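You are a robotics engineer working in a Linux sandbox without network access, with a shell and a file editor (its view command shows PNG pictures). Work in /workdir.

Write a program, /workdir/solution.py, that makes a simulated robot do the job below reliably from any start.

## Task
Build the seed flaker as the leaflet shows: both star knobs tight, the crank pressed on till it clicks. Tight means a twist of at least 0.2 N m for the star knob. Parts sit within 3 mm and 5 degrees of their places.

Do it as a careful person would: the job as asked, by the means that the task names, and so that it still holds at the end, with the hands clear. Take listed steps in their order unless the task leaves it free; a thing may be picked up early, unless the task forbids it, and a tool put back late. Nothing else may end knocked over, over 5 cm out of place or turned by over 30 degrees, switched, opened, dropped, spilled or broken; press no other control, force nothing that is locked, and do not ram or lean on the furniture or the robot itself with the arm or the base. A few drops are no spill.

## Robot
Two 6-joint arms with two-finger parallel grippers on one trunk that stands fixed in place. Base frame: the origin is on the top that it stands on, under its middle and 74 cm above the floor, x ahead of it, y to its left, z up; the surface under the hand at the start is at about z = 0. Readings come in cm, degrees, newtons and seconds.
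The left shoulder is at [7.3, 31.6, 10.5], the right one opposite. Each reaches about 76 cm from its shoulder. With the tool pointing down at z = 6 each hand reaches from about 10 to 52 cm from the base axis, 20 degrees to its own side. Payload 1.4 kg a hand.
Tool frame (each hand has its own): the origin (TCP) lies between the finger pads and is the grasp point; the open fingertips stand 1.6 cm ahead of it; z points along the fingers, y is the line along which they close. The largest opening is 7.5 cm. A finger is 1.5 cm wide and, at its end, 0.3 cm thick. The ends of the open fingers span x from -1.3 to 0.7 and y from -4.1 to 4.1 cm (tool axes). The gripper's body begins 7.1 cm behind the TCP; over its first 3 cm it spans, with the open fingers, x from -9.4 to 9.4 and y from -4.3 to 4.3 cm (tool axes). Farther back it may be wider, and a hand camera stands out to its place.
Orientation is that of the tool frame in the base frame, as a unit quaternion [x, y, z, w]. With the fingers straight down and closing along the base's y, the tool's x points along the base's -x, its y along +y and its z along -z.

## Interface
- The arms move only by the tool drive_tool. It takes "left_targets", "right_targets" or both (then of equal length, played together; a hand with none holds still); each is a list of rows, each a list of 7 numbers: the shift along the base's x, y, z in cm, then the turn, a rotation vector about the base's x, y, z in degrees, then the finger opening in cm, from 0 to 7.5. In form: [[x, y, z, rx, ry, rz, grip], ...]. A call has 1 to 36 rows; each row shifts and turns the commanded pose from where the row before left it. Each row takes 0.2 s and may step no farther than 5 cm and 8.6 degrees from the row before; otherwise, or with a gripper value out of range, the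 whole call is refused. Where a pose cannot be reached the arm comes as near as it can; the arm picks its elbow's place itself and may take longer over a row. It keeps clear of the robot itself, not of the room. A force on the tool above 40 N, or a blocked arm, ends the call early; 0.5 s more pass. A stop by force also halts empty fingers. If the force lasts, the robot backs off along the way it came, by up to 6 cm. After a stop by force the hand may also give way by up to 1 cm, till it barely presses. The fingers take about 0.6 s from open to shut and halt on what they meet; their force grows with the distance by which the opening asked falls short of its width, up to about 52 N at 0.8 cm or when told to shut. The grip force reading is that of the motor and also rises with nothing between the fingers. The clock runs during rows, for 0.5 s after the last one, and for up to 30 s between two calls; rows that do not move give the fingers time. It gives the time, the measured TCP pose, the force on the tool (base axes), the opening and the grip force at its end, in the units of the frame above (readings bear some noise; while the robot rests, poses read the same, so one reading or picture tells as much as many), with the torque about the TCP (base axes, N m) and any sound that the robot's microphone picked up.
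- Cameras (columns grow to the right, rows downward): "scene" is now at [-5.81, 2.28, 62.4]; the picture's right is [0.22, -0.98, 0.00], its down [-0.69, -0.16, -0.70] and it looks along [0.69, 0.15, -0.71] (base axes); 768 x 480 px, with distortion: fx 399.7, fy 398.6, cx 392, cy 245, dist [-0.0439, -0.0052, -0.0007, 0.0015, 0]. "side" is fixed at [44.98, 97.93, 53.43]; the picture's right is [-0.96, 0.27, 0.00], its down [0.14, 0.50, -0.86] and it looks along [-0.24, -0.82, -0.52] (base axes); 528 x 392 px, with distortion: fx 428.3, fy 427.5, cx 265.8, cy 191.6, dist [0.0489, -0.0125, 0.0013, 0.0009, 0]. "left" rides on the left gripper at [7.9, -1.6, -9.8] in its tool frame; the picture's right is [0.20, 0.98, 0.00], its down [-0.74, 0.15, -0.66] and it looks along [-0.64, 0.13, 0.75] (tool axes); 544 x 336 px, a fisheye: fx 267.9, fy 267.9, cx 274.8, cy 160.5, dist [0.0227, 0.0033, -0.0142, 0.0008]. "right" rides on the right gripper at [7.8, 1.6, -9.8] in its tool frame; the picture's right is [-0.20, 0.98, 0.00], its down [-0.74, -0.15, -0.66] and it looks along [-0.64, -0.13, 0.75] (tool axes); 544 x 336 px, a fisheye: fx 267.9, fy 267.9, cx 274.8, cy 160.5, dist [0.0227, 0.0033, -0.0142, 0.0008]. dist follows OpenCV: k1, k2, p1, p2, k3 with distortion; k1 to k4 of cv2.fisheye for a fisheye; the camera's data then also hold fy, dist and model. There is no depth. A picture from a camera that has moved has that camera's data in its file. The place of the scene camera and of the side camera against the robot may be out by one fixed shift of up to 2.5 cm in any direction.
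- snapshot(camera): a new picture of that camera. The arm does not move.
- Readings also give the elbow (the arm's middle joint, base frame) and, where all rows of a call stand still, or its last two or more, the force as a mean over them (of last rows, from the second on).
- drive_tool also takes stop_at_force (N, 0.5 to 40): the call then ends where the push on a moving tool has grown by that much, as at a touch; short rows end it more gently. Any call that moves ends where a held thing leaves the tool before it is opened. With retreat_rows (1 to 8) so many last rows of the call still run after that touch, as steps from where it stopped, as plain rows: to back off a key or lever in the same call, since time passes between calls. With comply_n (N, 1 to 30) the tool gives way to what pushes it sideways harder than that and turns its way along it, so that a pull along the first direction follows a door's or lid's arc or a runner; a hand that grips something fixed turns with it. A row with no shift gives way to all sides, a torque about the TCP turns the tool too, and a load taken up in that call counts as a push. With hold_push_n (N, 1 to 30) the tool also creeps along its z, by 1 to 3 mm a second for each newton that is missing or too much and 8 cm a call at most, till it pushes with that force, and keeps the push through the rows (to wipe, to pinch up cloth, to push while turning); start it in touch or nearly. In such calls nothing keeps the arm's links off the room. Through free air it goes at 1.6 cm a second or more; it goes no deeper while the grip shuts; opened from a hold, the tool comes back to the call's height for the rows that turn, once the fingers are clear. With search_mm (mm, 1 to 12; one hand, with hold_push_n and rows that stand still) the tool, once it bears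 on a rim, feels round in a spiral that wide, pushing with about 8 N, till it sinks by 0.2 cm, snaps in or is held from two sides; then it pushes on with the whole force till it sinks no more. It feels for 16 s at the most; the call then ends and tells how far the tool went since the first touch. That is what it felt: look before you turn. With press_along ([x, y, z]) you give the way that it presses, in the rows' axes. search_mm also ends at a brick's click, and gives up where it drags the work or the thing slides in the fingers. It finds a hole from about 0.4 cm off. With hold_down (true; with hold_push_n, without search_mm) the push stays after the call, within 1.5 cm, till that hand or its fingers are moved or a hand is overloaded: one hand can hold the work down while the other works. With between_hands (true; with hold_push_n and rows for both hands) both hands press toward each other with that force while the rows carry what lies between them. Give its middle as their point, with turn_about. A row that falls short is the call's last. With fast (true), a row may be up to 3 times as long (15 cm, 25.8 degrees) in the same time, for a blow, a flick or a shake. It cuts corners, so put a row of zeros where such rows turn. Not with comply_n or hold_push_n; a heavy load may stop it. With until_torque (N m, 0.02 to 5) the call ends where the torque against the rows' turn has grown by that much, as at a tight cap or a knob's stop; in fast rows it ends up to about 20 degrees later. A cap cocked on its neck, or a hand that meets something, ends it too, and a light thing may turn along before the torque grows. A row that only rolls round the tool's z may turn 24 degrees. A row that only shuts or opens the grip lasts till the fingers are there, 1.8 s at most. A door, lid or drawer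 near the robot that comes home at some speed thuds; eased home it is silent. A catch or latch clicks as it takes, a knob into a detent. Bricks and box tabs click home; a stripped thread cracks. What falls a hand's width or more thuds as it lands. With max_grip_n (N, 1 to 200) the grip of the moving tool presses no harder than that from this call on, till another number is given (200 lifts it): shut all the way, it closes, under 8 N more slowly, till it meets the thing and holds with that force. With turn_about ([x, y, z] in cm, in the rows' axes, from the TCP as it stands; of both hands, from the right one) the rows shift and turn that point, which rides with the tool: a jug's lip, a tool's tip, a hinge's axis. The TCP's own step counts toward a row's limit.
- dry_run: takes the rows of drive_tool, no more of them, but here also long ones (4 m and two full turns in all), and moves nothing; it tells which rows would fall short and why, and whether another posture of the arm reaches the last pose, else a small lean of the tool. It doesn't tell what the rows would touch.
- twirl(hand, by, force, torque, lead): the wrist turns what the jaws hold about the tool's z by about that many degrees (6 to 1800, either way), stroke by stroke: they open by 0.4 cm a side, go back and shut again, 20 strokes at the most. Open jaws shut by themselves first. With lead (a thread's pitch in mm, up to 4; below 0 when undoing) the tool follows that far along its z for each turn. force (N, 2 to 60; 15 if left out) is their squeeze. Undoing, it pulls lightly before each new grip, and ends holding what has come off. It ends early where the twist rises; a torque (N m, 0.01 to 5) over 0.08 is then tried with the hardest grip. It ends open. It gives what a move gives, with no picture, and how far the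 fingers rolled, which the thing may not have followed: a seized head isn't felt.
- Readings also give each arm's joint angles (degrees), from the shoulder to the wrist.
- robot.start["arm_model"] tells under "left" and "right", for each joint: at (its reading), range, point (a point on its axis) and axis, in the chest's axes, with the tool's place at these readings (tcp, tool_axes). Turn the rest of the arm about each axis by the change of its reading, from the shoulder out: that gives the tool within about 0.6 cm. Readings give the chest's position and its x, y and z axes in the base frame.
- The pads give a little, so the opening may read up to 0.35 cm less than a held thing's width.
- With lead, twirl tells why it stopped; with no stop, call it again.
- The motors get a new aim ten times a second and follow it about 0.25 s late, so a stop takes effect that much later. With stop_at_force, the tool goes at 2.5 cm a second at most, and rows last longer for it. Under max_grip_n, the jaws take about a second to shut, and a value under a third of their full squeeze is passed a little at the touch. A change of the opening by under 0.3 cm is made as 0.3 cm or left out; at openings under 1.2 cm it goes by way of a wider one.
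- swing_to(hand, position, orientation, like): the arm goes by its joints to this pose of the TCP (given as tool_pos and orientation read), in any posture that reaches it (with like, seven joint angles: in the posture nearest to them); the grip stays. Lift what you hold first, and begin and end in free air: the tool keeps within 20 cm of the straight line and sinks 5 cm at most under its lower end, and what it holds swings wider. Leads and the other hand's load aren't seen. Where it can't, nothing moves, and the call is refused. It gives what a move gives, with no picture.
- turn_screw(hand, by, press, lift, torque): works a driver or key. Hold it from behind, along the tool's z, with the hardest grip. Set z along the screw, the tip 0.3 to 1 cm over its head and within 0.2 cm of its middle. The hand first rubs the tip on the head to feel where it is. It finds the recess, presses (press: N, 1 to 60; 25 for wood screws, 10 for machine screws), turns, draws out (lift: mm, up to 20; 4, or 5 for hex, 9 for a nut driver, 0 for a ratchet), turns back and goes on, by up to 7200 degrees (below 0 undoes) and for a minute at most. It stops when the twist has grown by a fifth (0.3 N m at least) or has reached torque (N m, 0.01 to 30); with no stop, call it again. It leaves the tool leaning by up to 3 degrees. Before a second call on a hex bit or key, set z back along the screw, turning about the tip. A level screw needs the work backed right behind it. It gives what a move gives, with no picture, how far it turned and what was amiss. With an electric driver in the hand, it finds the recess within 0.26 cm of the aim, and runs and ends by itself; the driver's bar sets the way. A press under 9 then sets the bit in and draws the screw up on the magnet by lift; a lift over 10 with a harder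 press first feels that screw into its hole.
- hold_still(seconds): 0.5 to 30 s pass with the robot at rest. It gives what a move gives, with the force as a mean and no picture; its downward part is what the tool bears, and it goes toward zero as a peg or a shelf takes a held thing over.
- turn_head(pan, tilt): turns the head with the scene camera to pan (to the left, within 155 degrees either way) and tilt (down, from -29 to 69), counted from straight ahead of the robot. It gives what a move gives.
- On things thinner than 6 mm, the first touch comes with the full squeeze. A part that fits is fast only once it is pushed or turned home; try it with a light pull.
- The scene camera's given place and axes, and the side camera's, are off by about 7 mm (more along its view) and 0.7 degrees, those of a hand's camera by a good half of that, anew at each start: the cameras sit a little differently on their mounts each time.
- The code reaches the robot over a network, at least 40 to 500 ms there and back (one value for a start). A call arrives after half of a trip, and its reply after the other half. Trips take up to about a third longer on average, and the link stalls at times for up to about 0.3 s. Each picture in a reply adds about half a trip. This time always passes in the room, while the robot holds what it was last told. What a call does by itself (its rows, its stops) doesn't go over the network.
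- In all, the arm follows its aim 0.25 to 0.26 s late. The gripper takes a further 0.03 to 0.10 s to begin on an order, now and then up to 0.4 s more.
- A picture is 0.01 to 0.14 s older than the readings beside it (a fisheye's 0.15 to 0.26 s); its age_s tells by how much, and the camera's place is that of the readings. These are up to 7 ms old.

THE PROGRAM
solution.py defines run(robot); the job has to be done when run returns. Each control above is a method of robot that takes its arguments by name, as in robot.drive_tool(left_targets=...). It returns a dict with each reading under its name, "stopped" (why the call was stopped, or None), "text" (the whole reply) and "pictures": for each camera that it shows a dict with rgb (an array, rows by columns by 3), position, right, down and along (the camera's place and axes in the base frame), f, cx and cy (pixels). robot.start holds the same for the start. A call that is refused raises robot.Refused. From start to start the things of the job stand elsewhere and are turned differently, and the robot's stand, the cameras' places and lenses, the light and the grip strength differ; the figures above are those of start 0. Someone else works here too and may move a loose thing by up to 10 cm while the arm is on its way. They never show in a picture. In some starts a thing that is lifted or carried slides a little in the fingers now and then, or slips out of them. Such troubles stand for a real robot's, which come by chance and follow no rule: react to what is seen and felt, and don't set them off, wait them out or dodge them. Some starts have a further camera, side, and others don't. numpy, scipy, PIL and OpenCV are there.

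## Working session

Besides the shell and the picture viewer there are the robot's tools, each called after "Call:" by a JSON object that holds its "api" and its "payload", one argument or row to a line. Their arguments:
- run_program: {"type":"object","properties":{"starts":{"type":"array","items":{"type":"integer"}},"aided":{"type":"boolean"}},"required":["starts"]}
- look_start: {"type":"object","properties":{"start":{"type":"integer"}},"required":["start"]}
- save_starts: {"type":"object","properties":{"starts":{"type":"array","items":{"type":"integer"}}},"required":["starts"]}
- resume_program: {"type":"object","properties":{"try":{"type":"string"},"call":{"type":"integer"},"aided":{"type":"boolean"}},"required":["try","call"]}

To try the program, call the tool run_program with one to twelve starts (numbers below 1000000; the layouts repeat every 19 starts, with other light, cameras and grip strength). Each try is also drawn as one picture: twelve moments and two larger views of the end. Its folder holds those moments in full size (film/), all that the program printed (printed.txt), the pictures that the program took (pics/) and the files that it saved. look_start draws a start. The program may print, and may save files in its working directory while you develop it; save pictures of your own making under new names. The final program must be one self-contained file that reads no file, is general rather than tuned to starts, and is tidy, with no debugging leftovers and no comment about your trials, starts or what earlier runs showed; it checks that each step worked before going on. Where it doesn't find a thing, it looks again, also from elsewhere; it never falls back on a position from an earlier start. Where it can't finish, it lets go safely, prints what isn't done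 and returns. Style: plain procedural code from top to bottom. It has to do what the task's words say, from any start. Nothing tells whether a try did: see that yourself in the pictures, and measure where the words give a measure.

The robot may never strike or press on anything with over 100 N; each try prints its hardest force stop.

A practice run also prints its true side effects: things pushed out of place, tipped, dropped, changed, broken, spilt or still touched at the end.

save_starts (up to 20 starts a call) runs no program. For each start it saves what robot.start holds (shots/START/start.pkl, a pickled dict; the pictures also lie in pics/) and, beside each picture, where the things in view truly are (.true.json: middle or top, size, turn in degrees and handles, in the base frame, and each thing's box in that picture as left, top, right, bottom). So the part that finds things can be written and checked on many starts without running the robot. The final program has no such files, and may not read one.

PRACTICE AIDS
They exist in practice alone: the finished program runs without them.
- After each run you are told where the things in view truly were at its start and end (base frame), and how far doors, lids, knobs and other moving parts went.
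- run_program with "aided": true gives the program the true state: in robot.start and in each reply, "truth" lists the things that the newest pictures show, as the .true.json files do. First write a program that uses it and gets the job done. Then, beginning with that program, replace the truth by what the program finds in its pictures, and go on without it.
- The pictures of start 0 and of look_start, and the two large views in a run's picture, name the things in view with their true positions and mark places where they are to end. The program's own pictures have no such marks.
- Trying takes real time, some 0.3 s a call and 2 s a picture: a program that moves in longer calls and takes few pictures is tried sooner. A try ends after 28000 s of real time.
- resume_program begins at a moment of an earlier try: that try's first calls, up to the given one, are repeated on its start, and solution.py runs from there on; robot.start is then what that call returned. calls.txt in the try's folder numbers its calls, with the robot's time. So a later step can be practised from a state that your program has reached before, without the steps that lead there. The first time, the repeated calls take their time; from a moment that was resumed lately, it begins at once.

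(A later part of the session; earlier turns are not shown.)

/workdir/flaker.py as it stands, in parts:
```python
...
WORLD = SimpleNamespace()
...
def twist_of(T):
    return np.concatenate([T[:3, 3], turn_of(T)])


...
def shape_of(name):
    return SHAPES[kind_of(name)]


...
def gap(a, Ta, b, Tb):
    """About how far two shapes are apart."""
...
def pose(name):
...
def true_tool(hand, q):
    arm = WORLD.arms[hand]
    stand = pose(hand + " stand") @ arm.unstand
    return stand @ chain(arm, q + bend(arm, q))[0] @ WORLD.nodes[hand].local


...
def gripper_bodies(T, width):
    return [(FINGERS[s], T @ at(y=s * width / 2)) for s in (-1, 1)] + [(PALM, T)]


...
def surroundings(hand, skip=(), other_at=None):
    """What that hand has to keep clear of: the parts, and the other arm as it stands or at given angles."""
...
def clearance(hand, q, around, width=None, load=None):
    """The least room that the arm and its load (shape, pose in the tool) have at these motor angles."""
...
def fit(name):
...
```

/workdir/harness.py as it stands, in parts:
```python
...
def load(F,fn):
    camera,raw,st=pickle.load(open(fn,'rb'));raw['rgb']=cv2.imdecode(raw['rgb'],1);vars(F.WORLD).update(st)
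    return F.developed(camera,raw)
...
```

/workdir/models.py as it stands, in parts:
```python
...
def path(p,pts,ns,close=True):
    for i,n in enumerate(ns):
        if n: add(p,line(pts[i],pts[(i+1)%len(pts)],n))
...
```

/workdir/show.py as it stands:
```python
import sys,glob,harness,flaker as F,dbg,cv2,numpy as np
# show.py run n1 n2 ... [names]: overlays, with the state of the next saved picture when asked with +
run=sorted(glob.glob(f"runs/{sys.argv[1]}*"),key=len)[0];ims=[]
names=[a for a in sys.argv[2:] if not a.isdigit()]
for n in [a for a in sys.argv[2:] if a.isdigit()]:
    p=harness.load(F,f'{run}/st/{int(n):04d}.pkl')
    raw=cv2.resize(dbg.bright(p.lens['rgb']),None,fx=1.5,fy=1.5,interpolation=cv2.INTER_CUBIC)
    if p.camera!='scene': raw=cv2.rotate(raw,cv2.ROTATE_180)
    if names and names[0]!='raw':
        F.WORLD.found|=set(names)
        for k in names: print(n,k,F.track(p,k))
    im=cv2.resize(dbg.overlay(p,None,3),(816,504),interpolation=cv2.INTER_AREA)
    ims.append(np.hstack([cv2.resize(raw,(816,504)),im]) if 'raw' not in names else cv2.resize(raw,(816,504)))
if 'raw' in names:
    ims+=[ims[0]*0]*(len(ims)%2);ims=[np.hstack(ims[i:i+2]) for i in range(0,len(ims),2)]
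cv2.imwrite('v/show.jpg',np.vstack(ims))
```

Call:
{"api": "run_program", "payload": {
  "starts": [1,6,14,17,18,8]
}}

```text
start 1: the program ran to its end; ended at 1688 s after 608 calls; force stops 0; side effects: none; picture: runs/035_start1/film.png
truly, at the start (base frame, cm): flaker foot middle [39.5, 26.9, 1.3], turned -74.0 degrees; flaker side middle [43.0, 51.4, 7.0], turned -86.0 degrees; guard panel middle [39.8, 60.9, 3.4], turned -86.0 degrees; bearing block middle [31.6, 49.1, 1.9], turned -86.0 degrees; bearing block middle [25.7, 48.7, 1.9], turned -86.0 degrees; flaker side middle [43.4, 44.1, 7.0], turned 94.0 degrees; guard panel middle [45.3, 61.3, 3.4], turned -86.0 degrees; bearing block middle [32.0, 43.3, 1.9], turned -86.0 degrees; bearing block middle [26.0, 42.9, 1.9], turned -86.0 degrees; long roller middle [26.5, 0.6, 2.0], turned 0.0 degrees; short roller middle [33.2, 2.0, 2.0], turned 0.0 degrees; flaker top middle [28.4, 59.4, 1.9], turned -86.0 degrees; seed hopper middle [44.3, -16.4, 3.9], turned -109.0 degrees; hopper lid middle [34.8, -17.0, 2.1], turned -90.0 degrees; flake drawer middle [44.4, -6.0, 2.2], turned -90.0 degrees; star knob middle [26.0, -12.5, 1.2], turned -90.0 degrees
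truly, at the end (base frame, cm): flaker foot middle [31.8, 22.9, 1.3], turned -67.0 degrees; flaker side middle [30.2, 26.6, 7.6], turned -67.0 degrees; guard panel middle [35.3, 24.4, 9.4], turned 113.0 degrees; bearing block middle [28.7, 25.9, 10.9], turned -67.0 degrees; bearing block middle [31.8, 18.5, 10.9], turned -67.0 degrees; flaker side middle [33.3, 19.2, 7.6], turned 113.0 degrees; guard panel middle [28.2, 21.4, 9.4], turned 113.0 degrees; bearing block middle [31.7, 27.2, 10.9], turned -67.0 degrees; bearing block middle [34.8, 19.8, 10.9], turned -67.0 degrees; long roller middle [30.8, 21.0, 9.0], turned 23.0 degrees; short roller middle [33.2, 23.6, 9.0], turned -157.0 degrees; flaker top middle [31.8, 23.0, 13.0], turned -67.0 degrees; seed hopper middle [44.3, -16.4, 3.9], turned -109.0 degrees; hopper lid middle [34.8, -17.0, 2.1], turned -90.0 degrees; flake drawer middle [44.4, -6.0, 2.2], turned -90.0 degrees; star knob middle [30.2, 26.6, 14.3], turned -49.0 degrees
Gave up: no hand can bring the crank to its place. Not fitted: crank, drawer, hopper, lid.
608 calls, wall 2417 cpu 190

start 6: the program ran to its end; ended at 1554 s after 603 calls; force stops 0; side effects: none; picture: runs/035_start6/film.png
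truly, at the start (base frame, cm): flaker foot middle [33.0, 27.6, 1.3], turned -175.0 degrees; flaker side middle [39.2, 48.3, 7.0], turned -91.0 degrees; guard panel middle [36.9, 58.1, 3.4], turned -91.0 degrees; bearing block middle [27.7, 47.0, 1.9], turned -91.0 degrees; bearing block middle [21.7, 47.1, 1.9], turned -91.0 degrees; flaker side middle [39.1, 41.8, 7.0], turned 89.0 degrees; guard panel middle [42.4, 58.0, 3.4], turned -91.0 degrees; bearing block middle [27.5, 41.2, 1.9], turned -91.0 degrees; bearing block middle [21.5, 41.3, 1.9], turned -91.0 degrees; long roller middle [21.5, 0.6, 2.0], turned 0.0 degrees; short roller middle [28.2, 2.0, 2.0], turned 0.0 degrees; flaker top middle [25.4, 57.6, 1.9], turned -91.0 degrees; seed hopper middle [42.1, -15.9, 3.9], turned -19.0 degrees; hopper lid middle [29.8, -17.0, 2.1], turned -90.0 degrees; flake drawer middle [39.4, -6.0, 2.2], turned -90.0 degrees; star knob middle [21.0, -12.5, 1.2], turned -90.0 degrees
truly, at the end (base frame, cm): flaker foot middle [31.3, 22.2, 1.3], turned -75.0 degrees; flaker side middle [30.2, 26.1, 7.6], turned -75.0 degrees; guard panel middle [35.1, 23.3, 9.4], turned 105.0 degrees; bearing block middle [28.6, 25.7, 10.9], turned -75.0 degrees; bearing block middle [30.8, 17.9, 10.9], turned -75.0 degrees; flaker side middle [32.4, 18.3, 7.6], turned 105.0 degrees; guard panel middle [27.6, 21.3, 9.4], turned 105.0 degrees; bearing block middle [31.9, 26.6, 10.9], turned -75.0 degrees; bearing block middle [34.0, 18.8, 10.9], turned -75.0 degrees; long roller middle [30.1, 20.4, 9.0], turned -165.0 degrees; short roller middle [32.9, 22.6, 9.0], turned -164.0 degrees; flaker top middle [31.3, 22.1, 13.0], turned -75.0 degrees; seed hopper middle [42.1, -15.9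, 3.9], turned -19.0 degrees; hopper lid middle [29.8, -17.0, 2.1], turned -90.0 degrees; flake drawer middle [39.4, -6.0, 2.2], turned -90.0 degrees; star knob middle [30.2, 26.1, 14.3], turned -118.0 degrees
Gave up: the left arm can't reach. Not fitted: knob 1, knob 2, crank, drawer, hopper, lid.
603 calls, wall 1953 cpu 168

start 14: the program ran to its end; ended at 339 s after 127 calls; force stops 0; side effects: none; picture: runs/035_start14/film.png
truly, at the start (base frame, cm): flaker foot middle [41.1, 25.5, 1.3], turned 19.0 degrees; flaker side middle [44.5, 50.5, 7.0], turned -90.0 degrees; guard panel middle [42.0, 60.2, 3.4], turned -90.0 degrees; bearing block middle [33.0, 49.0, 1.9], turned -90.0 degrees; bearing block middle [27.0, 49.0, 1.9], turned -90.0 degrees; flaker side middle [44.5, 44.0, 7.0], turned 90.0 degrees; guard panel middle [47.5, 60.2, 3.4], turned -90.0 degrees; bearing block middle [33.0, 43.2, 1.9], turned -90.0 degrees; bearing block middle [27.0, 43.2, 1.9], turned -90.0 degrees; long roller middle [26.5, 0.6, 2.0], turned 0.0 degrees; short roller middle [33.2, 2.0, 2.0], turned 0.0 degrees; flaker top middle [30.5, 59.5, 1.9], turned -90.0 degrees; seed hopper middle [50.0, -18.1, 4.0], turned -48.0 degrees; hopper lid middle [34.8, -17.0, 2.1], turned -90.0 degrees; flake drawer middle [44.4, -6.0, 2.2], turned -90.0 degrees; star knob middle [26.0, -12.5, 1.2], turned -90.0 degrees
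truly, at the end (base frame, cm): flaker foot middle [32.6, 22.2, 1.3], turned -68.0 degrees; flaker side middle [31.1, 25.9, 7.6], turned -68.0 degrees; guard panel middle [42.0, 60.2, 3.4], turned -90.0 degrees; bearing block middle [33.0, 49.0, 1.9], turned -90.0 degrees; bearing block middle [27.0, 49.0, 1.9], turned -90.0 degrees; flaker side middle [34.1, 18.4, 7.6], turned 112.0 degrees; guard panel middle [47.5, 60.2, 3.4], turned -90.0 degrees; bearing block middle [33.0, 43.2, 1.9], turned -90.0 degrees; bearing block middle [27.0, 43.2, 1.9], turned -90.0 degrees; long roller middle [26.5, 0.6, 2.0], turned 0.0 degrees; short roller middle [34.1, 22.8, 9.0], turned 22.0 degrees; flaker top middle [30.5, 59.5, 1.9], turned -90.0 degrees; seed hopper middle [50.0, -18.1, 4.0], turned -48.0 degrees; hopper lid middle [34.8, -17.0, 2.1], turned -90.0 degrees; flake drawer middle [44.4, -6.0, 2.2], turned -90.0 degrees; star knob middle [26.0, -12.5, 1.2], turned -90.0 degrees
Gave up: no hand can bring the long roller to its place. Not fitted: long roller, block 1, block 2, block 3, block 4, panel 1, panel 2, top, knob 1, knob 2, crank, drawer, hopper, lid.
127 calls, wall 533 cpu 96

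start 17: the program ran to its end; ended at 1335 s after 516 calls; force stops 0; side effects: none; picture: runs/035_start17/film.png
truly, at the start (base frame, cm): flaker foot middle [39.1, 31.0, 1.3], turned -102.0 degrees; flaker side middle [44.5, 55.5, 7.0], turned -90.0 degrees; guard panel middle [42.0, 65.2, 3.4], turned -90.0 degrees; bearing block middle [33.0, 54.0, 1.9], turned -90.0 degrees; bearing block middle [27.0, 54.0, 1.9], turned -90.0 degrees; flaker side middle [44.5, 49.0, 7.0], turned 90.0 degrees; guard panel middle [47.5, 65.2, 3.4], turned -90.0 degrees; bearing block middle [33.0, 48.2, 1.9], turned -90.0 degrees; bearing block middle [27.0, 48.2, 1.9], turned -90.0 degrees; long roller middle [26.5, 5.6, 2.0], turned 0.0 degrees; short roller middle [33.2, 7.0, 2.0], turned 0.0 degrees; flaker top middle [30.5, 64.5, 1.9], turned -90.0 degrees; seed hopper middle [47.6, -15.3, 3.9], turned 63.0 degrees; hopper lid middle [34.8, -12.0, 2.1], turned -90.0 degrees; flake drawer middle [44.4, -1.0, 2.2], turned -90.0 degrees; star knob middle [26.0, -7.5, 1.2], turned -90.0 degrees
truly, at the end (base frame, cm): flaker foot middle [35.6, 28.7, 1.3], turned -60.0 degrees; flaker side middle [33.6, 32.2, 7.6], turned -61.0 degrees; guard panel middle [39.0, 30.7, 9.4], turned 120.0 degrees; bearing block middle [32.2, 31.4, 10.9], turned -60.0 degrees; bearing block middle [36.2, 24.4, 10.9], turned -60.0 degrees; flaker side middle [37.6, 25.3, 7.6], turned 120.0 degrees; guard panel middle [32.3, 26.8, 9.4], turned 120.0 degrees; bearing block middle [35.0, 33.1, 10.9], turned -60.0 degrees; bearing block middle [39.1, 26.1, 10.9], turned -60.0 degrees; long roller middle [35.0, 26.6, 9.0], turned -150.0 degrees; short roller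 middle [37.1, 29.5, 9.0], turned -150.0 degrees; flaker top middle [35.6, 28.8, 13.0], turned -60.0 degrees; seed hopper middle [47.6, -15.3, 3.9], turned 63.0 degrees; hopper lid middle [34.8, -12.0, 2.1], turned -90.0 degrees; flake drawer middle [44.4, -1.0, 2.2], turned -90.0 degrees; star knob middle [33.6, 32.3, 14.3], turned -95.0 degrees
Gave up: no hand can bring the knob 2 to its place. Not fitted: knob 2, crank, drawer, hopper, lid.
516 calls, wall 1864 cpu 176

start 18: the program ran to its end; ended at 990 s after 413 calls; force stops 0; side effects: none; picture: runs/035_start18/film.png
truly, at the start (base frame, cm): flaker foot middle [36.4, 24.3, 1.3], turned -70.0 degrees; flaker side middle [38.7, 48.6, 7.0], turned -91.0 degrees; guard panel middle [36.4, 58.4, 3.4], turned -91.0 degrees; bearing block middle [27.2, 47.4, 1.9], turned -91.0 degrees; bearing block middle [21.2, 47.5, 1.9], turned -91.0 degrees; flaker side middle [38.6, 42.1, 7.0], turned 89.0 degrees; guard panel middle [41.9, 58.3, 3.4], turned -91.0 degrees; bearing block middle [27.1, 41.6, 1.9], turned -91.0 degrees; bearing block middle [21.1, 41.7, 1.9], turned -91.0 degrees; long roller middle [21.5, 0.6, 2.0], turned 0.0 degrees; short roller middle [28.2, 2.0, 2.0], turned 0.0 degrees; flaker top middle [24.9, 57.9, 1.9], turned -91.0 degrees; seed hopper middle [41.0, -17.5, 3.9], turned -90.0 degrees; hopper lid middle [29.8, -17.0, 2.1], turned -90.0 degrees; flake drawer middle [39.4, -6.0, 2.2], turned -90.0 degrees; star knob middle [21.0, -12.5, 1.2], turned -90.0 degrees
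truly, at the end (base frame, cm): flaker foot middle [34.2, 23.4, 1.3], turned -62.0 degrees; flaker side middle [32.3, 26.9, 7.6], turned -61.0 degrees; guard panel middle [36.4, 58.4, 3.4], turned -91.0 degrees; bearing block middle [27.2, 47.4, 1.9], turned -91.0 degrees; bearing block middle [21.2, 47.5, 1.9], turned -91.0 degrees; flaker side middle [36.4, 20.1, 8.3], turned 118.0 degrees; guard panel middle [41.9, 58.3, 3.4], turned -91.0 degrees; bearing block middle [27.1, 41.6, 1.9], turned -91.0 degrees; bearing block middle [21.1, 41.7, 1.9], turned -91.0 degrees; long roller middle [21.5, 0.6, 2.0], turned 0.0 degrees; short roller middle [21.7, 16.7, 1.6], turned -44.0 degrees; flaker top middle [24.9, 57.9, 1.9], turned -91.0 degrees; seed hopper middle [41.0, -17.5, 3.9], turned -90.0 degrees; hopper lid middle [29.8, -17.0, 2.1], turned -90.0 degrees; flake drawer middle [39.4, -6.0, 2.2], turned -90.0 degrees; star knob middle [21.0, -12.5, 1.2], turned -90.0 degrees
Gave up: the left arm can't reach. Not fitted: short roller, long roller, block 1, block 2, block 3, block 4, panel 1, panel 2, top, knob 1, knob 2, crank, drawer, hopper, lid.
413 calls, wall 1367 cpu 161

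start 8: the program ran to its end; ended at 794 s after 266 calls; force stops 0; side effects: none; picture: runs/035_start8/film.png
truly, at the start (base frame, cm): flaker foot middle [35.3, 23.1, 1.3], turned -108.0 degrees; flaker side middle [38.7, 49.2, 7.0], turned -87.0 degrees; guard panel middle [35.7, 58.8, 3.4], turned -87.0 degrees; bearing block middle [27.3, 47.1, 1.9], turned -87.0 degrees; bearing block middle [21.3, 46.7, 1.9], turned -87.0 degrees; flaker side middle [39.1, 42.7, 7.0], turned 93.0 degrees; guard panel middle [41.2, 59.1, 3.4], turned -87.0 degrees; bearing block middle [27.6, 41.3, 1.9], turned -87.0 degrees; bearing block middle [21.7, 41.0, 1.9], turned -87.0 degrees; long roller middle [21.5, 0.6, 2.0], turned 0.0 degrees; short roller middle [28.2, 2.0, 2.0], turned 0.0 degrees; flaker top middle [24.3, 57.4, 1.9], turned -87.0 degrees; seed hopper middle [45.0, -18.6, 4.0], turned -95.0 degrees; hopper lid middle [29.8, -17.0, 2.1], turned -90.0 degrees; flake drawer middle [39.4, -6.0, 2.2], turned -90.0 degrees; star knob middle [21.0, -12.5, 1.2], turned -90.0 degrees
truly, at the end (base frame, cm): flaker foot middle [32.9, 22.7, 1.3], turned -73.0 degrees; flaker side middle [31.8, 26.5, 7.6], turned -73.0 degrees; guard panel middle [35.7, 58.8, 3.4], turned -87.0 degrees; bearing block middle [27.3, 47.1, 1.9], turned -87.0 degrees; bearing block middle [21.3, 46.7, 1.9], turned -87.0 degrees; flaker side middle [34.2, 18.8, 7.6], turned 107.0 degrees; guard panel middle [41.2, 59.1, 3.4], turned -87.0 degrees; bearing block middle [31.1, 31.7, 1.5], turned 71.0 degrees; bearing block middle [21.7, 41.0, 1.9], turned -87.0 degrees; long roller middle [31.9, 20.7, 9.0], turned -163.0 degrees; short roller middle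 [34.6, 23.1, 9.0], turned 17.0 degrees; flaker top middle [24.3, 57.4, 1.9], turned -87.0 degrees; seed hopper middle [45.0, -18.6, 4.0], turned -95.0 degrees; hopper lid middle [29.8, -17.0, 2.1], turned -90.0 degrees; flake drawer middle [39.4, -6.0, 2.2], turned -90.0 degrees; star knob middle [21.0, -12.5, 1.2], turned -90.0 degrees
Gave up: the block 1 is nowhere to be seen. Not fitted: block 1, block 2, block 3, block 4, panel 1, panel 2, top, knob 1, knob 2, crank, drawer, hopper, lid.
266 calls, wall 911 cpu 175
```

```bash
cd /workdir; for s in 1 6 14 17 18 8; do echo "== $s"; grep -E "TROUBLE|CHECK [a-su-z]|CHECK top|look for|search .* False" runs/035_start$s/log.txt | cut -c1-130 | sed 's/CHECK //' | tr '\n' ';'; echo; done
```

```text
== 1
19 survey;33 slide_foot;55 side 1;76 side 2;101 short roller;125 long roller;148 block 1;176 block 2;195 block 3;222 block 4;241 panel 1;263 panel 2;287 top;431 knob 1;595 knob 2;595 TROUBLE no hand can bring the crank to its place;598 TROUBLE no hand can bring the crank to its place;600 TROUBLE no hand can bring the crank to its place;602 TROUBLE no hand can bring the crank to its place;604 TROUBLE no hand can bring the crank to its place;606 TROUBLE no hand can bring the crank to its place;608 clear_away;
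== 6
20 survey;71 TROUBLE the foot can't be brought into reach;125 TROUBLE the foot can't be brought into reach;178 TROUBLE the foot can't be brought into reach;210 slide_foot;235 side 1;258 side 2;283 short roller;305 long roller;332 block 1;356 block 2;380 block 3;403 block 4;426 panel 1;452 panel 2;476 top;476 TROUBLE the left arm finds no clear way;601 TROUBLE the left arm can't reach;601 TROUBLE the left arm can't reach;601 TROUBLE the left arm can't reach;601 TROUBLE the left arm can't reach;601 TROUBLE the left arm can't reach;603 clear_away;
== 14
20 survey;46 slide_foot;71 side 1;92 side 2;114 short roller;114 TROUBLE no hand can bring the long roller to its place;117 TROUBLE no hand can bring the long roller to its place;119 TROUBLE no hand can bring the long roller to its place;121 TROUBLE no hand can bring the long roller to its place;123 TROUBLE no hand can bring the long roller to its place;125 TROUBLE no hand can bring the long roller to its place;127 clear_away;
== 17
19 survey;32 slide_foot;54 side 1;75 side 2;102 short roller;105 TROUBLE the long roller isn't where it was;112 look for long roller [24.23  6.04] False False;114 look for long roller [24.23  6.04] 3.837555319785705 [ 24.91   7.42   2.     0.     0.   -89.92];136 long roller;159 block 1;180 block 2;201 block 3;222 block 4;242 panel 1;264 panel 2;286 top;391 TROUBLE the fingers didn't close well on the knob 1;402 TROUBLE the fingers didn't close well on the knob 1;499 knob 1;499 TROUBLE no hand can bring the knob 2 to its place;502 TROUBLE no hand can bring the knob 2 to its place;505 TROUBLE no hand can bring the knob 2 to its place;508 TROUBLE no hand can bring the knob 2 to its place;511 TROUBLE no hand can bring the knob 2 to its place;514 TROUBLE no hand can bring the knob 2 to its place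;516 clear_away;
== 18
19 survey;32 slide_foot;55 side 1;79 side 2;167 TROUBLE the short roller doesn't go in;241 TROUBLE the short roller doesn't go in;321 TROUBLE the short roller doesn't go in;401 TROUBLE the short roller doesn't go in;402 TROUBLE the left arm can't reach;403 TROUBLE the left arm can't reach;413 clear_away;
== 8
19 search block 4 False;22 look for block 4 [22.03 50.25] False False;24 look for block 4 [22.03 50.25] 0.5663129030665651 [21.81 48.08  0.42 -0.03 -0.04 91.74];24 survey;36 slide_foot;59 side 1;79 side 2;100 short roller;126 long roller;132 TROUBLE the left arm was stopped on its way: stopped in row 7 (left hand): the held thing left the tool; the commanded pose is;137 look for block 1 [32.6  35.29] False False;139 look for block 1 [32.6  35.29] False False;141 look for block 1 [32.6  35.29] False False;143 look for block 1 [29.88 -8.14] False False;145 look for block 1 [29.88 -8.14] False False;147 look for block 1 [29.88 -8.14] False False;149 look for block 1 [29.88 52.64] False False;151 look for block 1 [29.88 52.64] False False;153 look for block 1 [29.88 52.64] False False;155 look for block 1 [29.88 22.25] False False;157 look for block 1 [29.88 22.25] False False;159 look for block 1 [29.88 22.25] False False;159 TROUBLE the block 1 is nowhere to be seen;163 look for block 1 [32.75 32.33] False False;165 look for block 1 [32.75 32.33] False False;167 look for block 1 [32.75 32.33] False False;169 look for block 1 [29.88 -8.14] False False;171 look for block 1 [29.88 -8.14] False False;173 look for block 1 [29.88 -8.14] False False;175 look for block 1 [29.88 52.64] False False;177 look for block 1 [29.88 52.64] False False;179 look for block 1 [29.88 52.64] False False;181 look for block 1 [29.88 22.25] False False;183 look for block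 1 [29.88 22.25] False False;185 look for block 1 [29.88 22.25] False False;185 TROUBLE the block 1 is nowhere to be seen;189 look for block 1 [30.75 32.78] False False;191 look for block 1 [30.75 32.78] False False;193 look for block 1 [30.75 32.78] False False;195 look for block 1 [29.88 -8.14] False False;197 look for block 1 [29.88 -8.14] False False;199 look for block 1 [29.88 -8.14] False False;201 look for block 1 [29.88 52.64] False False;203 look for block 1 [29.88 52.64] False False;205 look for block 1 [29.88 52.64] False False;207 look for block 1 [29.88 22.25] False False;209 look for block 1 [29.88 22.25] False False;211 look for block 1 [29.88 22.25] False False;211 TROUBLE the block 1 is nowhere to be seen;216 look for block 1 [31.75 34.83] False False;218 look for block 1 [31.75 34.83] False False;220 look for block 1 [31.75 34.83] False False;222 look for block 1 [29.88 -8.14] False False;224 look for block 1 [29.88 -8.14] False False;226 look for block 1 [29.88 -8.14] False False;228 look for block 1 [29.88 52.64] False False;230 look for block 1 [29.88 52.64] False False;232 look for block 1 [29.88 52.64] False False;234 look for block 1 [29.88 22.25] False False;236 look for block 1 [29.88 22.25] False False;238 look for block 1 [29.88 22.25] False False;238 TROUBLE the block 1 is nowhere to be seen;242 look for block 1 [30.8  33.33] False False;244 look for block 1 [30.8  33.33] False False;246 look for block 1 [30.8  33.33] False False;248 look for block 1 [29.88 -8.14] False False;250 look for block 1 [29.88 -8.14] False False;252 look for block 1 [29.88 -8.14] False False;254 look for block 1 [29.88 52.64] False False;256 look for block 1 [29.88 52.64] False False;258 look for block 1 [29.88 52.64] False False;260 look for block 1 [29.88 22.25] False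 False;262 look for block 1 [29.88 22.25] False False;264 look for block 1 [29.88 22.25] False False;264 TROUBLE the block 1 is nowhere to be seen;266 clear_away;
```

```bash
cd /workdir && W=250 ./lg 035_start18 56 100; python3 show.py 035_start18 78 79
```

```text
56 l22} t=195 ([38.55, 41.98, 16.32], [-0.4, -1.2, 0.6], 5.12) 
57 pic left |side 2 q0.83 c0.98 s1 a53 
57 over side 2 [-0.12 -0.17 -0.12 -0.28 -0.28 0.07]
58 l11} t=199 ([38.5, 42.16, 10.63], [0.8, 0.0, 1.2], 3.64) 
59 l1} t=200 ([38.51, 42.14, 10.62], [0.2, -1.1, 1.0], 1.36) 
59 at side 2 [ 0.03 -0.01 0.2 0.23 0.26 0.12] 1.36
60 l5} t=202 ([38.3, 42.07, 13.33], [-3.1, -1.7, -2.8], 1.36) 
61 r24} t=208 ([26.68, -39.2, 20.39], [1.3, 1.4, -0.4], 7.52) 
62 l32} t=215 ([35.94, 19.96, 13.97], [-1.4, -0.2, 0.5], 1.36) 
63 pic left |side 2 q0.74 c0.98 s2 a53 |foot q0.92 c0.65 s1 a16 |side 1 q0.84 c0.91 s2 a80 
64 r27} t=222 ([36.2, 1.82, 19.94], [1.3, -1.0, -0.8], 7.52) 
65 pic right |foot q0.72 c0.72 s4 a26 |foot wide q0.73 c0.73 s1 a26 |side 2 q0.60 c0.98 s3 a32 |side 2 wide q0.69 c0.98 s0 a31 |side 1 q0.64 c0.65 s3 a13 |side 1 wide q0.75 c0.87 s0 a14 
66 r19} t=229 ([34.14, 3.38, 20.82], [2.6, 2.1, 1.7], 7.52) 
67 l9} t=232 ([36.03, 19.96, 13.04], [-0.4, -0.3, -0.4], 1.36) 
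68 pic left |foot q0.87 c0.94 s2 a16 |side 2 q0.72 c0.98 s0 a53 |side 1 q0.84 c0.93 s1 a81 
69 pic right |foot q0.76 c0.71 s1 a23 |side 2 q0.73 c0.98 s1 a37 |side 1 q0.74 c0.94 s1 a25 
69 line side 2 0.29 [-1.41 0.07 0. ] [1.49 0.63 0.87] [1. 1. 1. 1. 1. 1.]
70 l9} t=236 ([36.04, 19.86, 13.01], [-0.2, -1.0, 0.4], 1.36) 
70 line side 2 0.26 [ 0.32 -0.6 0. ] [0.62 0.12 0.57] [ True True True True True True]
71 l9} t=238 ([36.05, 19.87, 12.83], [-1.3, 0.2, -0.7], 1.36) 
71 line side 2 0.08 [ 0.32 -0.48 0. ] [0.5 0.05 0.49] [ True False False False True True]
72 l9} t=241 ([36.08, 19.93, 12.93], [2.3, 0.2, 1.1], 1.36) 
72 line side 2 0.18 [-0.25 0.51 0. ] [0.54 0.02 0.54] [ True True True True True True]
73 l9} t=244 ([36.09, 19.99, 12.9], [-0.5, -1.2, 0.4], 1.36) 
73 line side 2 0.15 [-0.4 0.43 0. ] [0.45 0.05 0.5 ] [ True False False False True True]
74 l6} t=246 ([36.22, 19.94, 12.09], [-1.0, -0.1, 0.6], 1.36) 
74 entered side 2 0.67 [-0.38 -0.42 0. ] [0.3 0.4 0.3 1.48 1.36 1.51]
75 l7} t=248 ([36.02, 19.91, 11.24], [2.8, -1.0, 4.0], 1.36) 
75 home side 2 0.09 [ 0.38 -0.82 0. ]
76 l1} t=250 ([36.02, 19.92, 11.24], [0.4, 1.1, -0.3], 2.52) 
77 l5} t=252 ([35.95, 19.88, 14.55], [-2.0, 1.1, -2.1], 2.52) 
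78 pic left |foot q0.92 c0.91 s0 a15 |side 2 q0.79 c0.98 s1 a54 |side 1 q0.84 c0.94 s0 a80 
79 pic right |foot q0.76 c0.81 s1 a22 |side 2 q0.75 c0.98 s2 a39 |side 1 q0.69 c0.91 s0 a29 |side 1 wide q0.70 c0.91 s1 a29 
79 seated side 2 [Y, Y] [ 0.02 -0. 0.03 -0.01 -0.05 -0.24] [ 0.02 -0. 0.03 -0.01 -0.05 -0.24]
79 CHECK side 2
79 TIME wall 475 robot 237 cpu 94
80 r23} t=259 ([26.73, -39.13, 20.5], [1.0, 0.6, 2.2], 7.52) 
81 l36} t=267 ([27.36, 2.53, 6.18], [-0.5, 0.0, 1.4], 6.24) 
82 l1} t=268 ([27.36, 2.54, 6.17], [-0.6, -0.9, 1.1], 6.24) 
83 pic left |short roller q0.33 c0.46 s1 a40 BAD |short roller wide q0.86 c0.43 s2 a41 
83 over short roller [ 0.14 -0.79 0.03 0.37 0.26 -0.01]
84 l9} t=271 ([28.18, 2.42, 6.29], [-0.1, -0.9, 2.3], 6.24) 
85 pic left |short roller q0.86 c0.36 s1 a40 
85 over short roller [ 0.01 0.03 -0.03 -0.12 0.18 -0. ]
86 l9} t=274 ([28.03, 2.2, 3.0], [0.4, 1.1, 0.9], 4.72) 
87 l1} t=276 ([28.02, 2.25, 2.95], [-0.3, -0.3, 3.0], 3.08) 
87 at short roller [-0.16 -0.14 0.11 0.41 -0.21 0.37] 3.08
88 l5} t=278 ([27.38, 2.92, 4.84], [0.5, 0.6, -5.4], 3.08) 
89 l28} t=284 ([34.97, 23.43, 15.02], [-2.5, -0.7, 2.0], 3.04) 
90 pic left |foot q0.87 c0.53 s3 a4 |short roller q0.76 c0.79 s9 a35 |side 1 q0.81 c0.60 s2 a60 |side 2 q0.17 c0.95 s0 a34 BAD |side 2 wide q0.81 c0.96 s22 a29 
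91 r22} t=291 ([24.77, 7.09, 23.69], [0.0, -1.2, -0.1], 7.52) 
92 pic right |side 2 q0.77 c0.97 s3 a30 |side 1 q0.78 c0.95 s1 a37 |short roller q0.68 c0.88 s4 a24 |short roller wide q0.75 c0.86 s1 a24 
93 r15} t=296 ([43.29, 5.56, 24.11], [-4.9, -4.0, -4.5], 7.52) 
94 l10} t=299 ([35.13, 24.92, 14.86], [-0.3, -1.3, 2.9], 3.08) 
95 pic left |short roller q0.79 c0.81 s0 a36 |foot q0.71 c0.60 s0 a5 |side 1 q0.83 c0.96 s6 a67 |side 2 q0.22 c0.84 s0 a33 BAD |side 2 wide q0.35 c0.84 s1 a32 BAD
96 pic right |foot q0.71 c0.87 s1 a20 |foot wide q0.70 c0.87 s0 a20 |side 2 q0.22 c0.93 s1 a39 BAD |side 2 wide q0.76 c0.98 s36 a43 |side 1 q0.78 c0.92 s0 a11 |short roller q0.73 c0.87 s1 a17 
96 line short roller 0.87 [-6.74 -7.59 0. ] [12.46 9.68 6.73] [1. 1. 1. 1. 1. 1.]
97 l10} t=303 ([36.71, 24.58, 15.87], [-1.1, -0.4, 1.1], 3.08) 
97 line short roller 1.88 [4.62 6.06 0. ] [6.41 5.54 1.01] [ True True True True True True]
98 l9} t=306 ([36.54, 24.64, 15.9], [0.8, 0.4, 2.3], 3.08) 
98 line short roller 1.90 [3.27 4.83 0. ] [4.96 4.16 0.93] [ True True True True True True]
99 l9} t=308 ([35.44, 24.83, 14.81], [-2.6, -0.8, -0.1], 3.08) 
99 line short roller 0.79 [-5.12 -5.27 0. ] [5.3 5.27 0.16] [ True True True True True True]
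100 l9} t=311 ([35.22, 24.87, 14.96], [-1.3, 0.0, -1.3], 3.08) 
100 line short roller 0.93 [-6.44 -7.03 0. ] [7.19 6.87 0.43] [False True True True False False]
```

View /workdir/v/show.jpg

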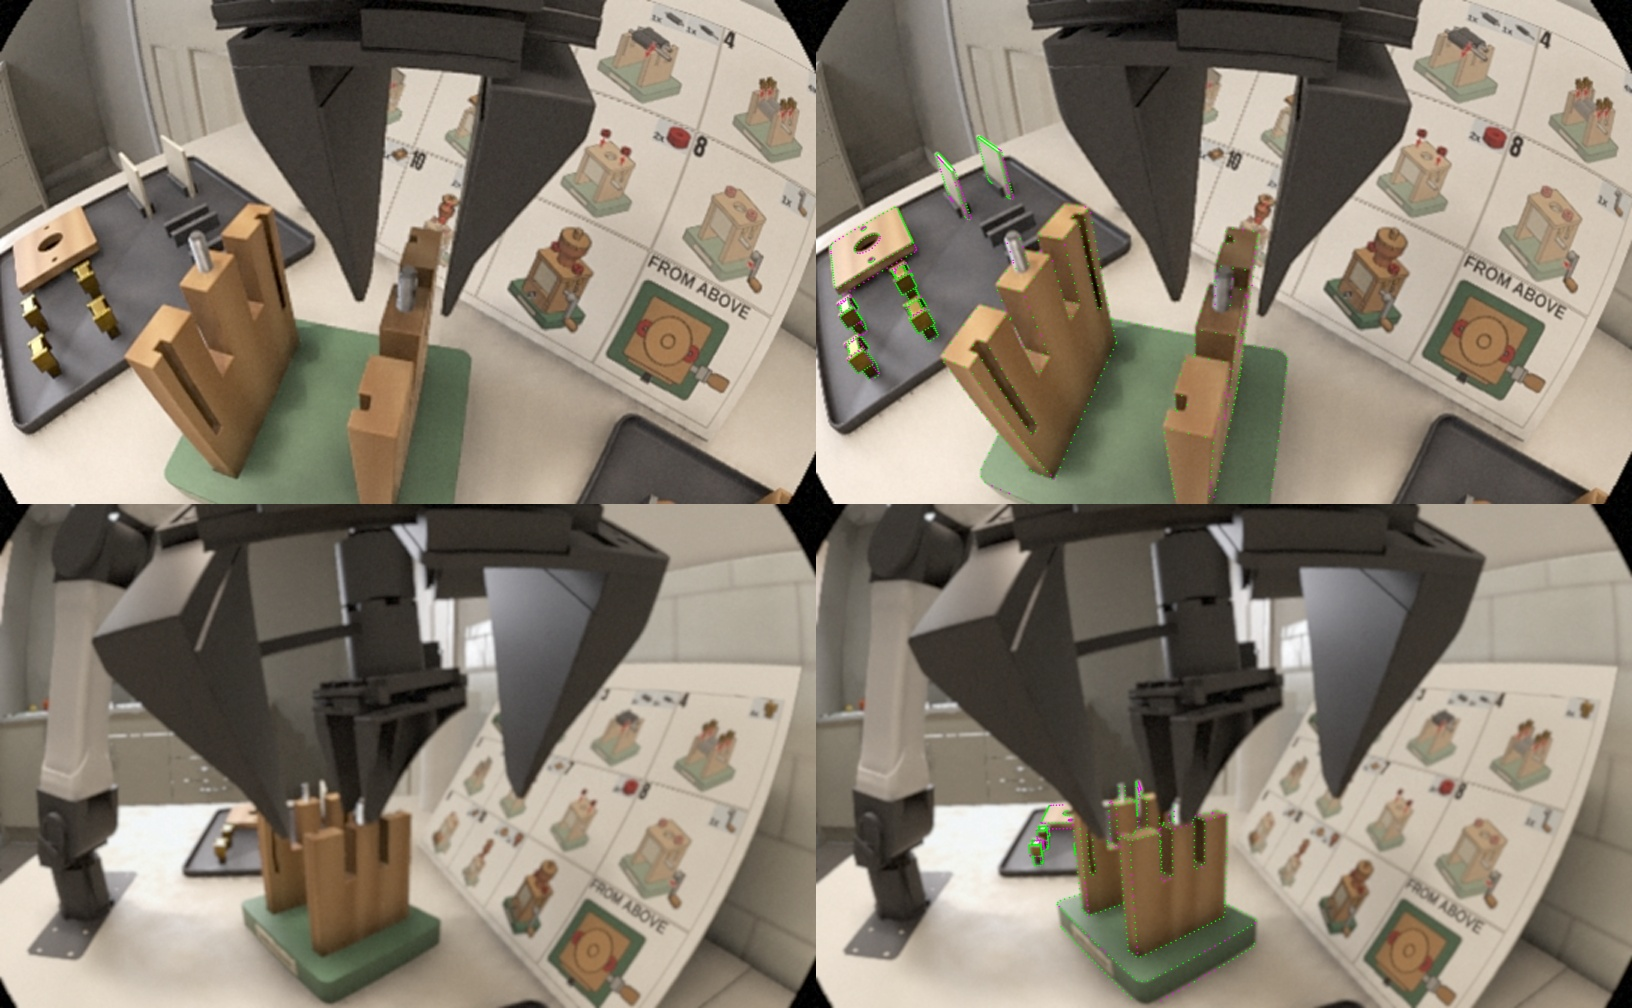

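```bash
cd /workdir && python3 show.py 035_start18 83 90 92; cat > t1.py <<'E'
import harness,flaker as F,pickle,sys
from flaker import *
n,st=pickle.load(open('runs/035_start18/ck_side_2.pkl','rb'));vars(WORLD).update(st)
log=[]
class R:
    Refused=RuntimeError
    def drive_tool(s,**a): raise StopIteration
WORLD.robot=R()
orig=F.play
def play(hand,path,**o):
    print(hand,len(path))
    ar=surroundings(hand)
    for q in path:
        T=true_tool(hand,q);print(twist_of(T)[:3],q,'%.2f'%clearance(hand,q,ar),['%.1f'%min(gap(s,B,shape_of('side 2'),pose('side 2')) for s,B in gripper_bodies(T,w)) for w in (2.5,6.2)]) if hand=='left' else 0
    WORLD.arms[hand].q=path[-1]
    if hand=='left': sys.exit()
F.play=play
fit('short roller')
E
python3 t1.py
```

```text
right 23
left 35
[36.65 21.2  15.36] [15.28  9.93 86.58 75.42 94.88 44.92] 0.85 ['0.8', '2.2']
[37.18 21.3  16.37] [14.81  9.53 84.81 75.66 94.67 44.24] 0.65 ['0.6', '2.0']
[37.97 21.5  18.09] [14.04  8.86 81.87 76.07 94.3  43.13] 1.81 ['1.8', '2.2']
[38.4  21.64 19.14] [13.57  8.46 80.1  76.32 94.09 42.45] 2.05 ['2.0', '2.0']
[38.54 21.69 19.49] [13.42  8.33 79.51 76.4  94.01 42.23] 2.16 ['2.2', '2.4']
[38.04 21.16 19.89] [14.67  7.52 79.53 76.78 94.22 41.77] 2.44 ['2.4', '2.8']
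[37.27 20.39 20.49] [16.54  6.31 79.56 77.35 94.53 41.08] 2.11 ['2.1', '2.2']
[35.92 19.21 21.45] [19.67  4.29 79.6  78.31 95.05 39.93] 2.90 ['2.9', '2.9']
[34.51 18.16 22.39] [22.79  2.27 79.65 79.26 95.57 38.78] 3.84 ['3.8', '3.8']
[33.64 17.58 22.93] [24.67  1.06 79.68 79.83 95.88 38.09] 4.00 ['4.5', '4.4']
[33.35 17.4  23.11] [25.29  0.65 79.69 80.02 95.98 37.86] 4.00 ['4.7', '4.6']
[33.3  16.95 22.69] [26.06  0.92 80.38 79.14 95.47 35.75] 4.00 ['4.3', '4.1']
[33.2  16.28 22.07] [27.21  1.33 81.42 77.81 94.7  32.59] 3.75 ['3.8', '3.5']
[33.   15.17 21.02] [29.13  2.01 83.15 75.6  93.42 27.32] 2.93 ['2.9', '2.5']
[32.76 14.08 19.96] [31.04  2.68 84.88 73.39 92.14 22.05] 2.25 ['2.3', '4.4']
[32.48 13.   18.89] [32.96  3.36 86.61 71.18 90.86 16.78] 3.73 ['3.7', '3.4']
[32.16 11.93 17.81] [34.88  4.04 88.34 68.97 89.57 11.51] 3.04 ['3.0', '3.0']
[31.79 10.88 16.72] [36.8   4.71 90.08 66.76 88.29  6.23] 2.40 ['2.4', '2.4']
[31.38  9.83 15.63] [38.71  5.39 91.81 64.55 87.01  0.96] 4.00 ['4.7', '4.2']
[30.92  8.8  14.53] [40.63  6.07 93.54 62.34 85.73 -4.31] 4.00 ['5.4', '4.9']
[30.42  7.77 13.42] [42.55  6.74 95.27 60.13 84.45 -9.58] 2.29 ['2.3', '4.3']
[29.86  6.75 12.32] [ 44.46   7.42  97.    57.92  83.17 -14.85] 2.71 ['3.0', '2.0']
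[29.24  5.74 11.21] [ 46.38   8.09  98.73  55.71  81.89 -20.12] 2.53 ['3.2', '3.1']
[28.57  4.75 10.11] [ 48.3    8.77 100.46  53.5   80.61 -25.39] 2.09 ['2.6', '2.6']
[27.83  3.76  9.01] [ 50.22   9.45 102.19  51.29  79.33 -30.67] 2.20 ['2.2', '2.2']
[27.36  3.18  8.35] [ 51.37   9.85 103.23  49.96  78.56 -33.83] 2.28 ['2.5', '2.5']
[27.19  2.99  8.14] [ 51.75   9.99 103.58  49.52  78.3  -34.88] 2.17 ['2.5', '2.5']
[27.19  2.99  8.14] [ 51.75   9.99 103.58  49.52  78.3  -34.88] 2.17 ['2.5', '2.5']
[27.42  3.26  7.24] [ 50.85  10.89 104.48  48.62  77.4  -35.78] 1.78 ['1.9', '1.9']
[27.53  3.4   6.79] [ 50.4   11.34 104.93  48.17  76.95 -36.23] 1.41 ['1.7', '1.7']
[27.58  3.47  6.56] [ 50.17  11.57 105.16  47.93  76.72 -36.47] 1.22 ['1.6', '1.6']
[27.61  3.51  6.46] [ 50.06  11.68 105.27  47.83  76.61 -36.58] 1.13 ['1.5', '1.5']
[27.62  3.53  6.39] [ 50.    11.74 105.33  47.76  76.55 -36.64] 1.08 ['1.5', '1.5']
[27.63  3.54  6.35] [ 49.95  11.79 105.38  47.72  76.5  -36.68] 1.05 ['1.4', '1.4']
[27.63  3.54  6.35] [ 49.95  11.79 105.38  47.72  76.5  -36.68] 1.05 ['1.4', '1.4']
```

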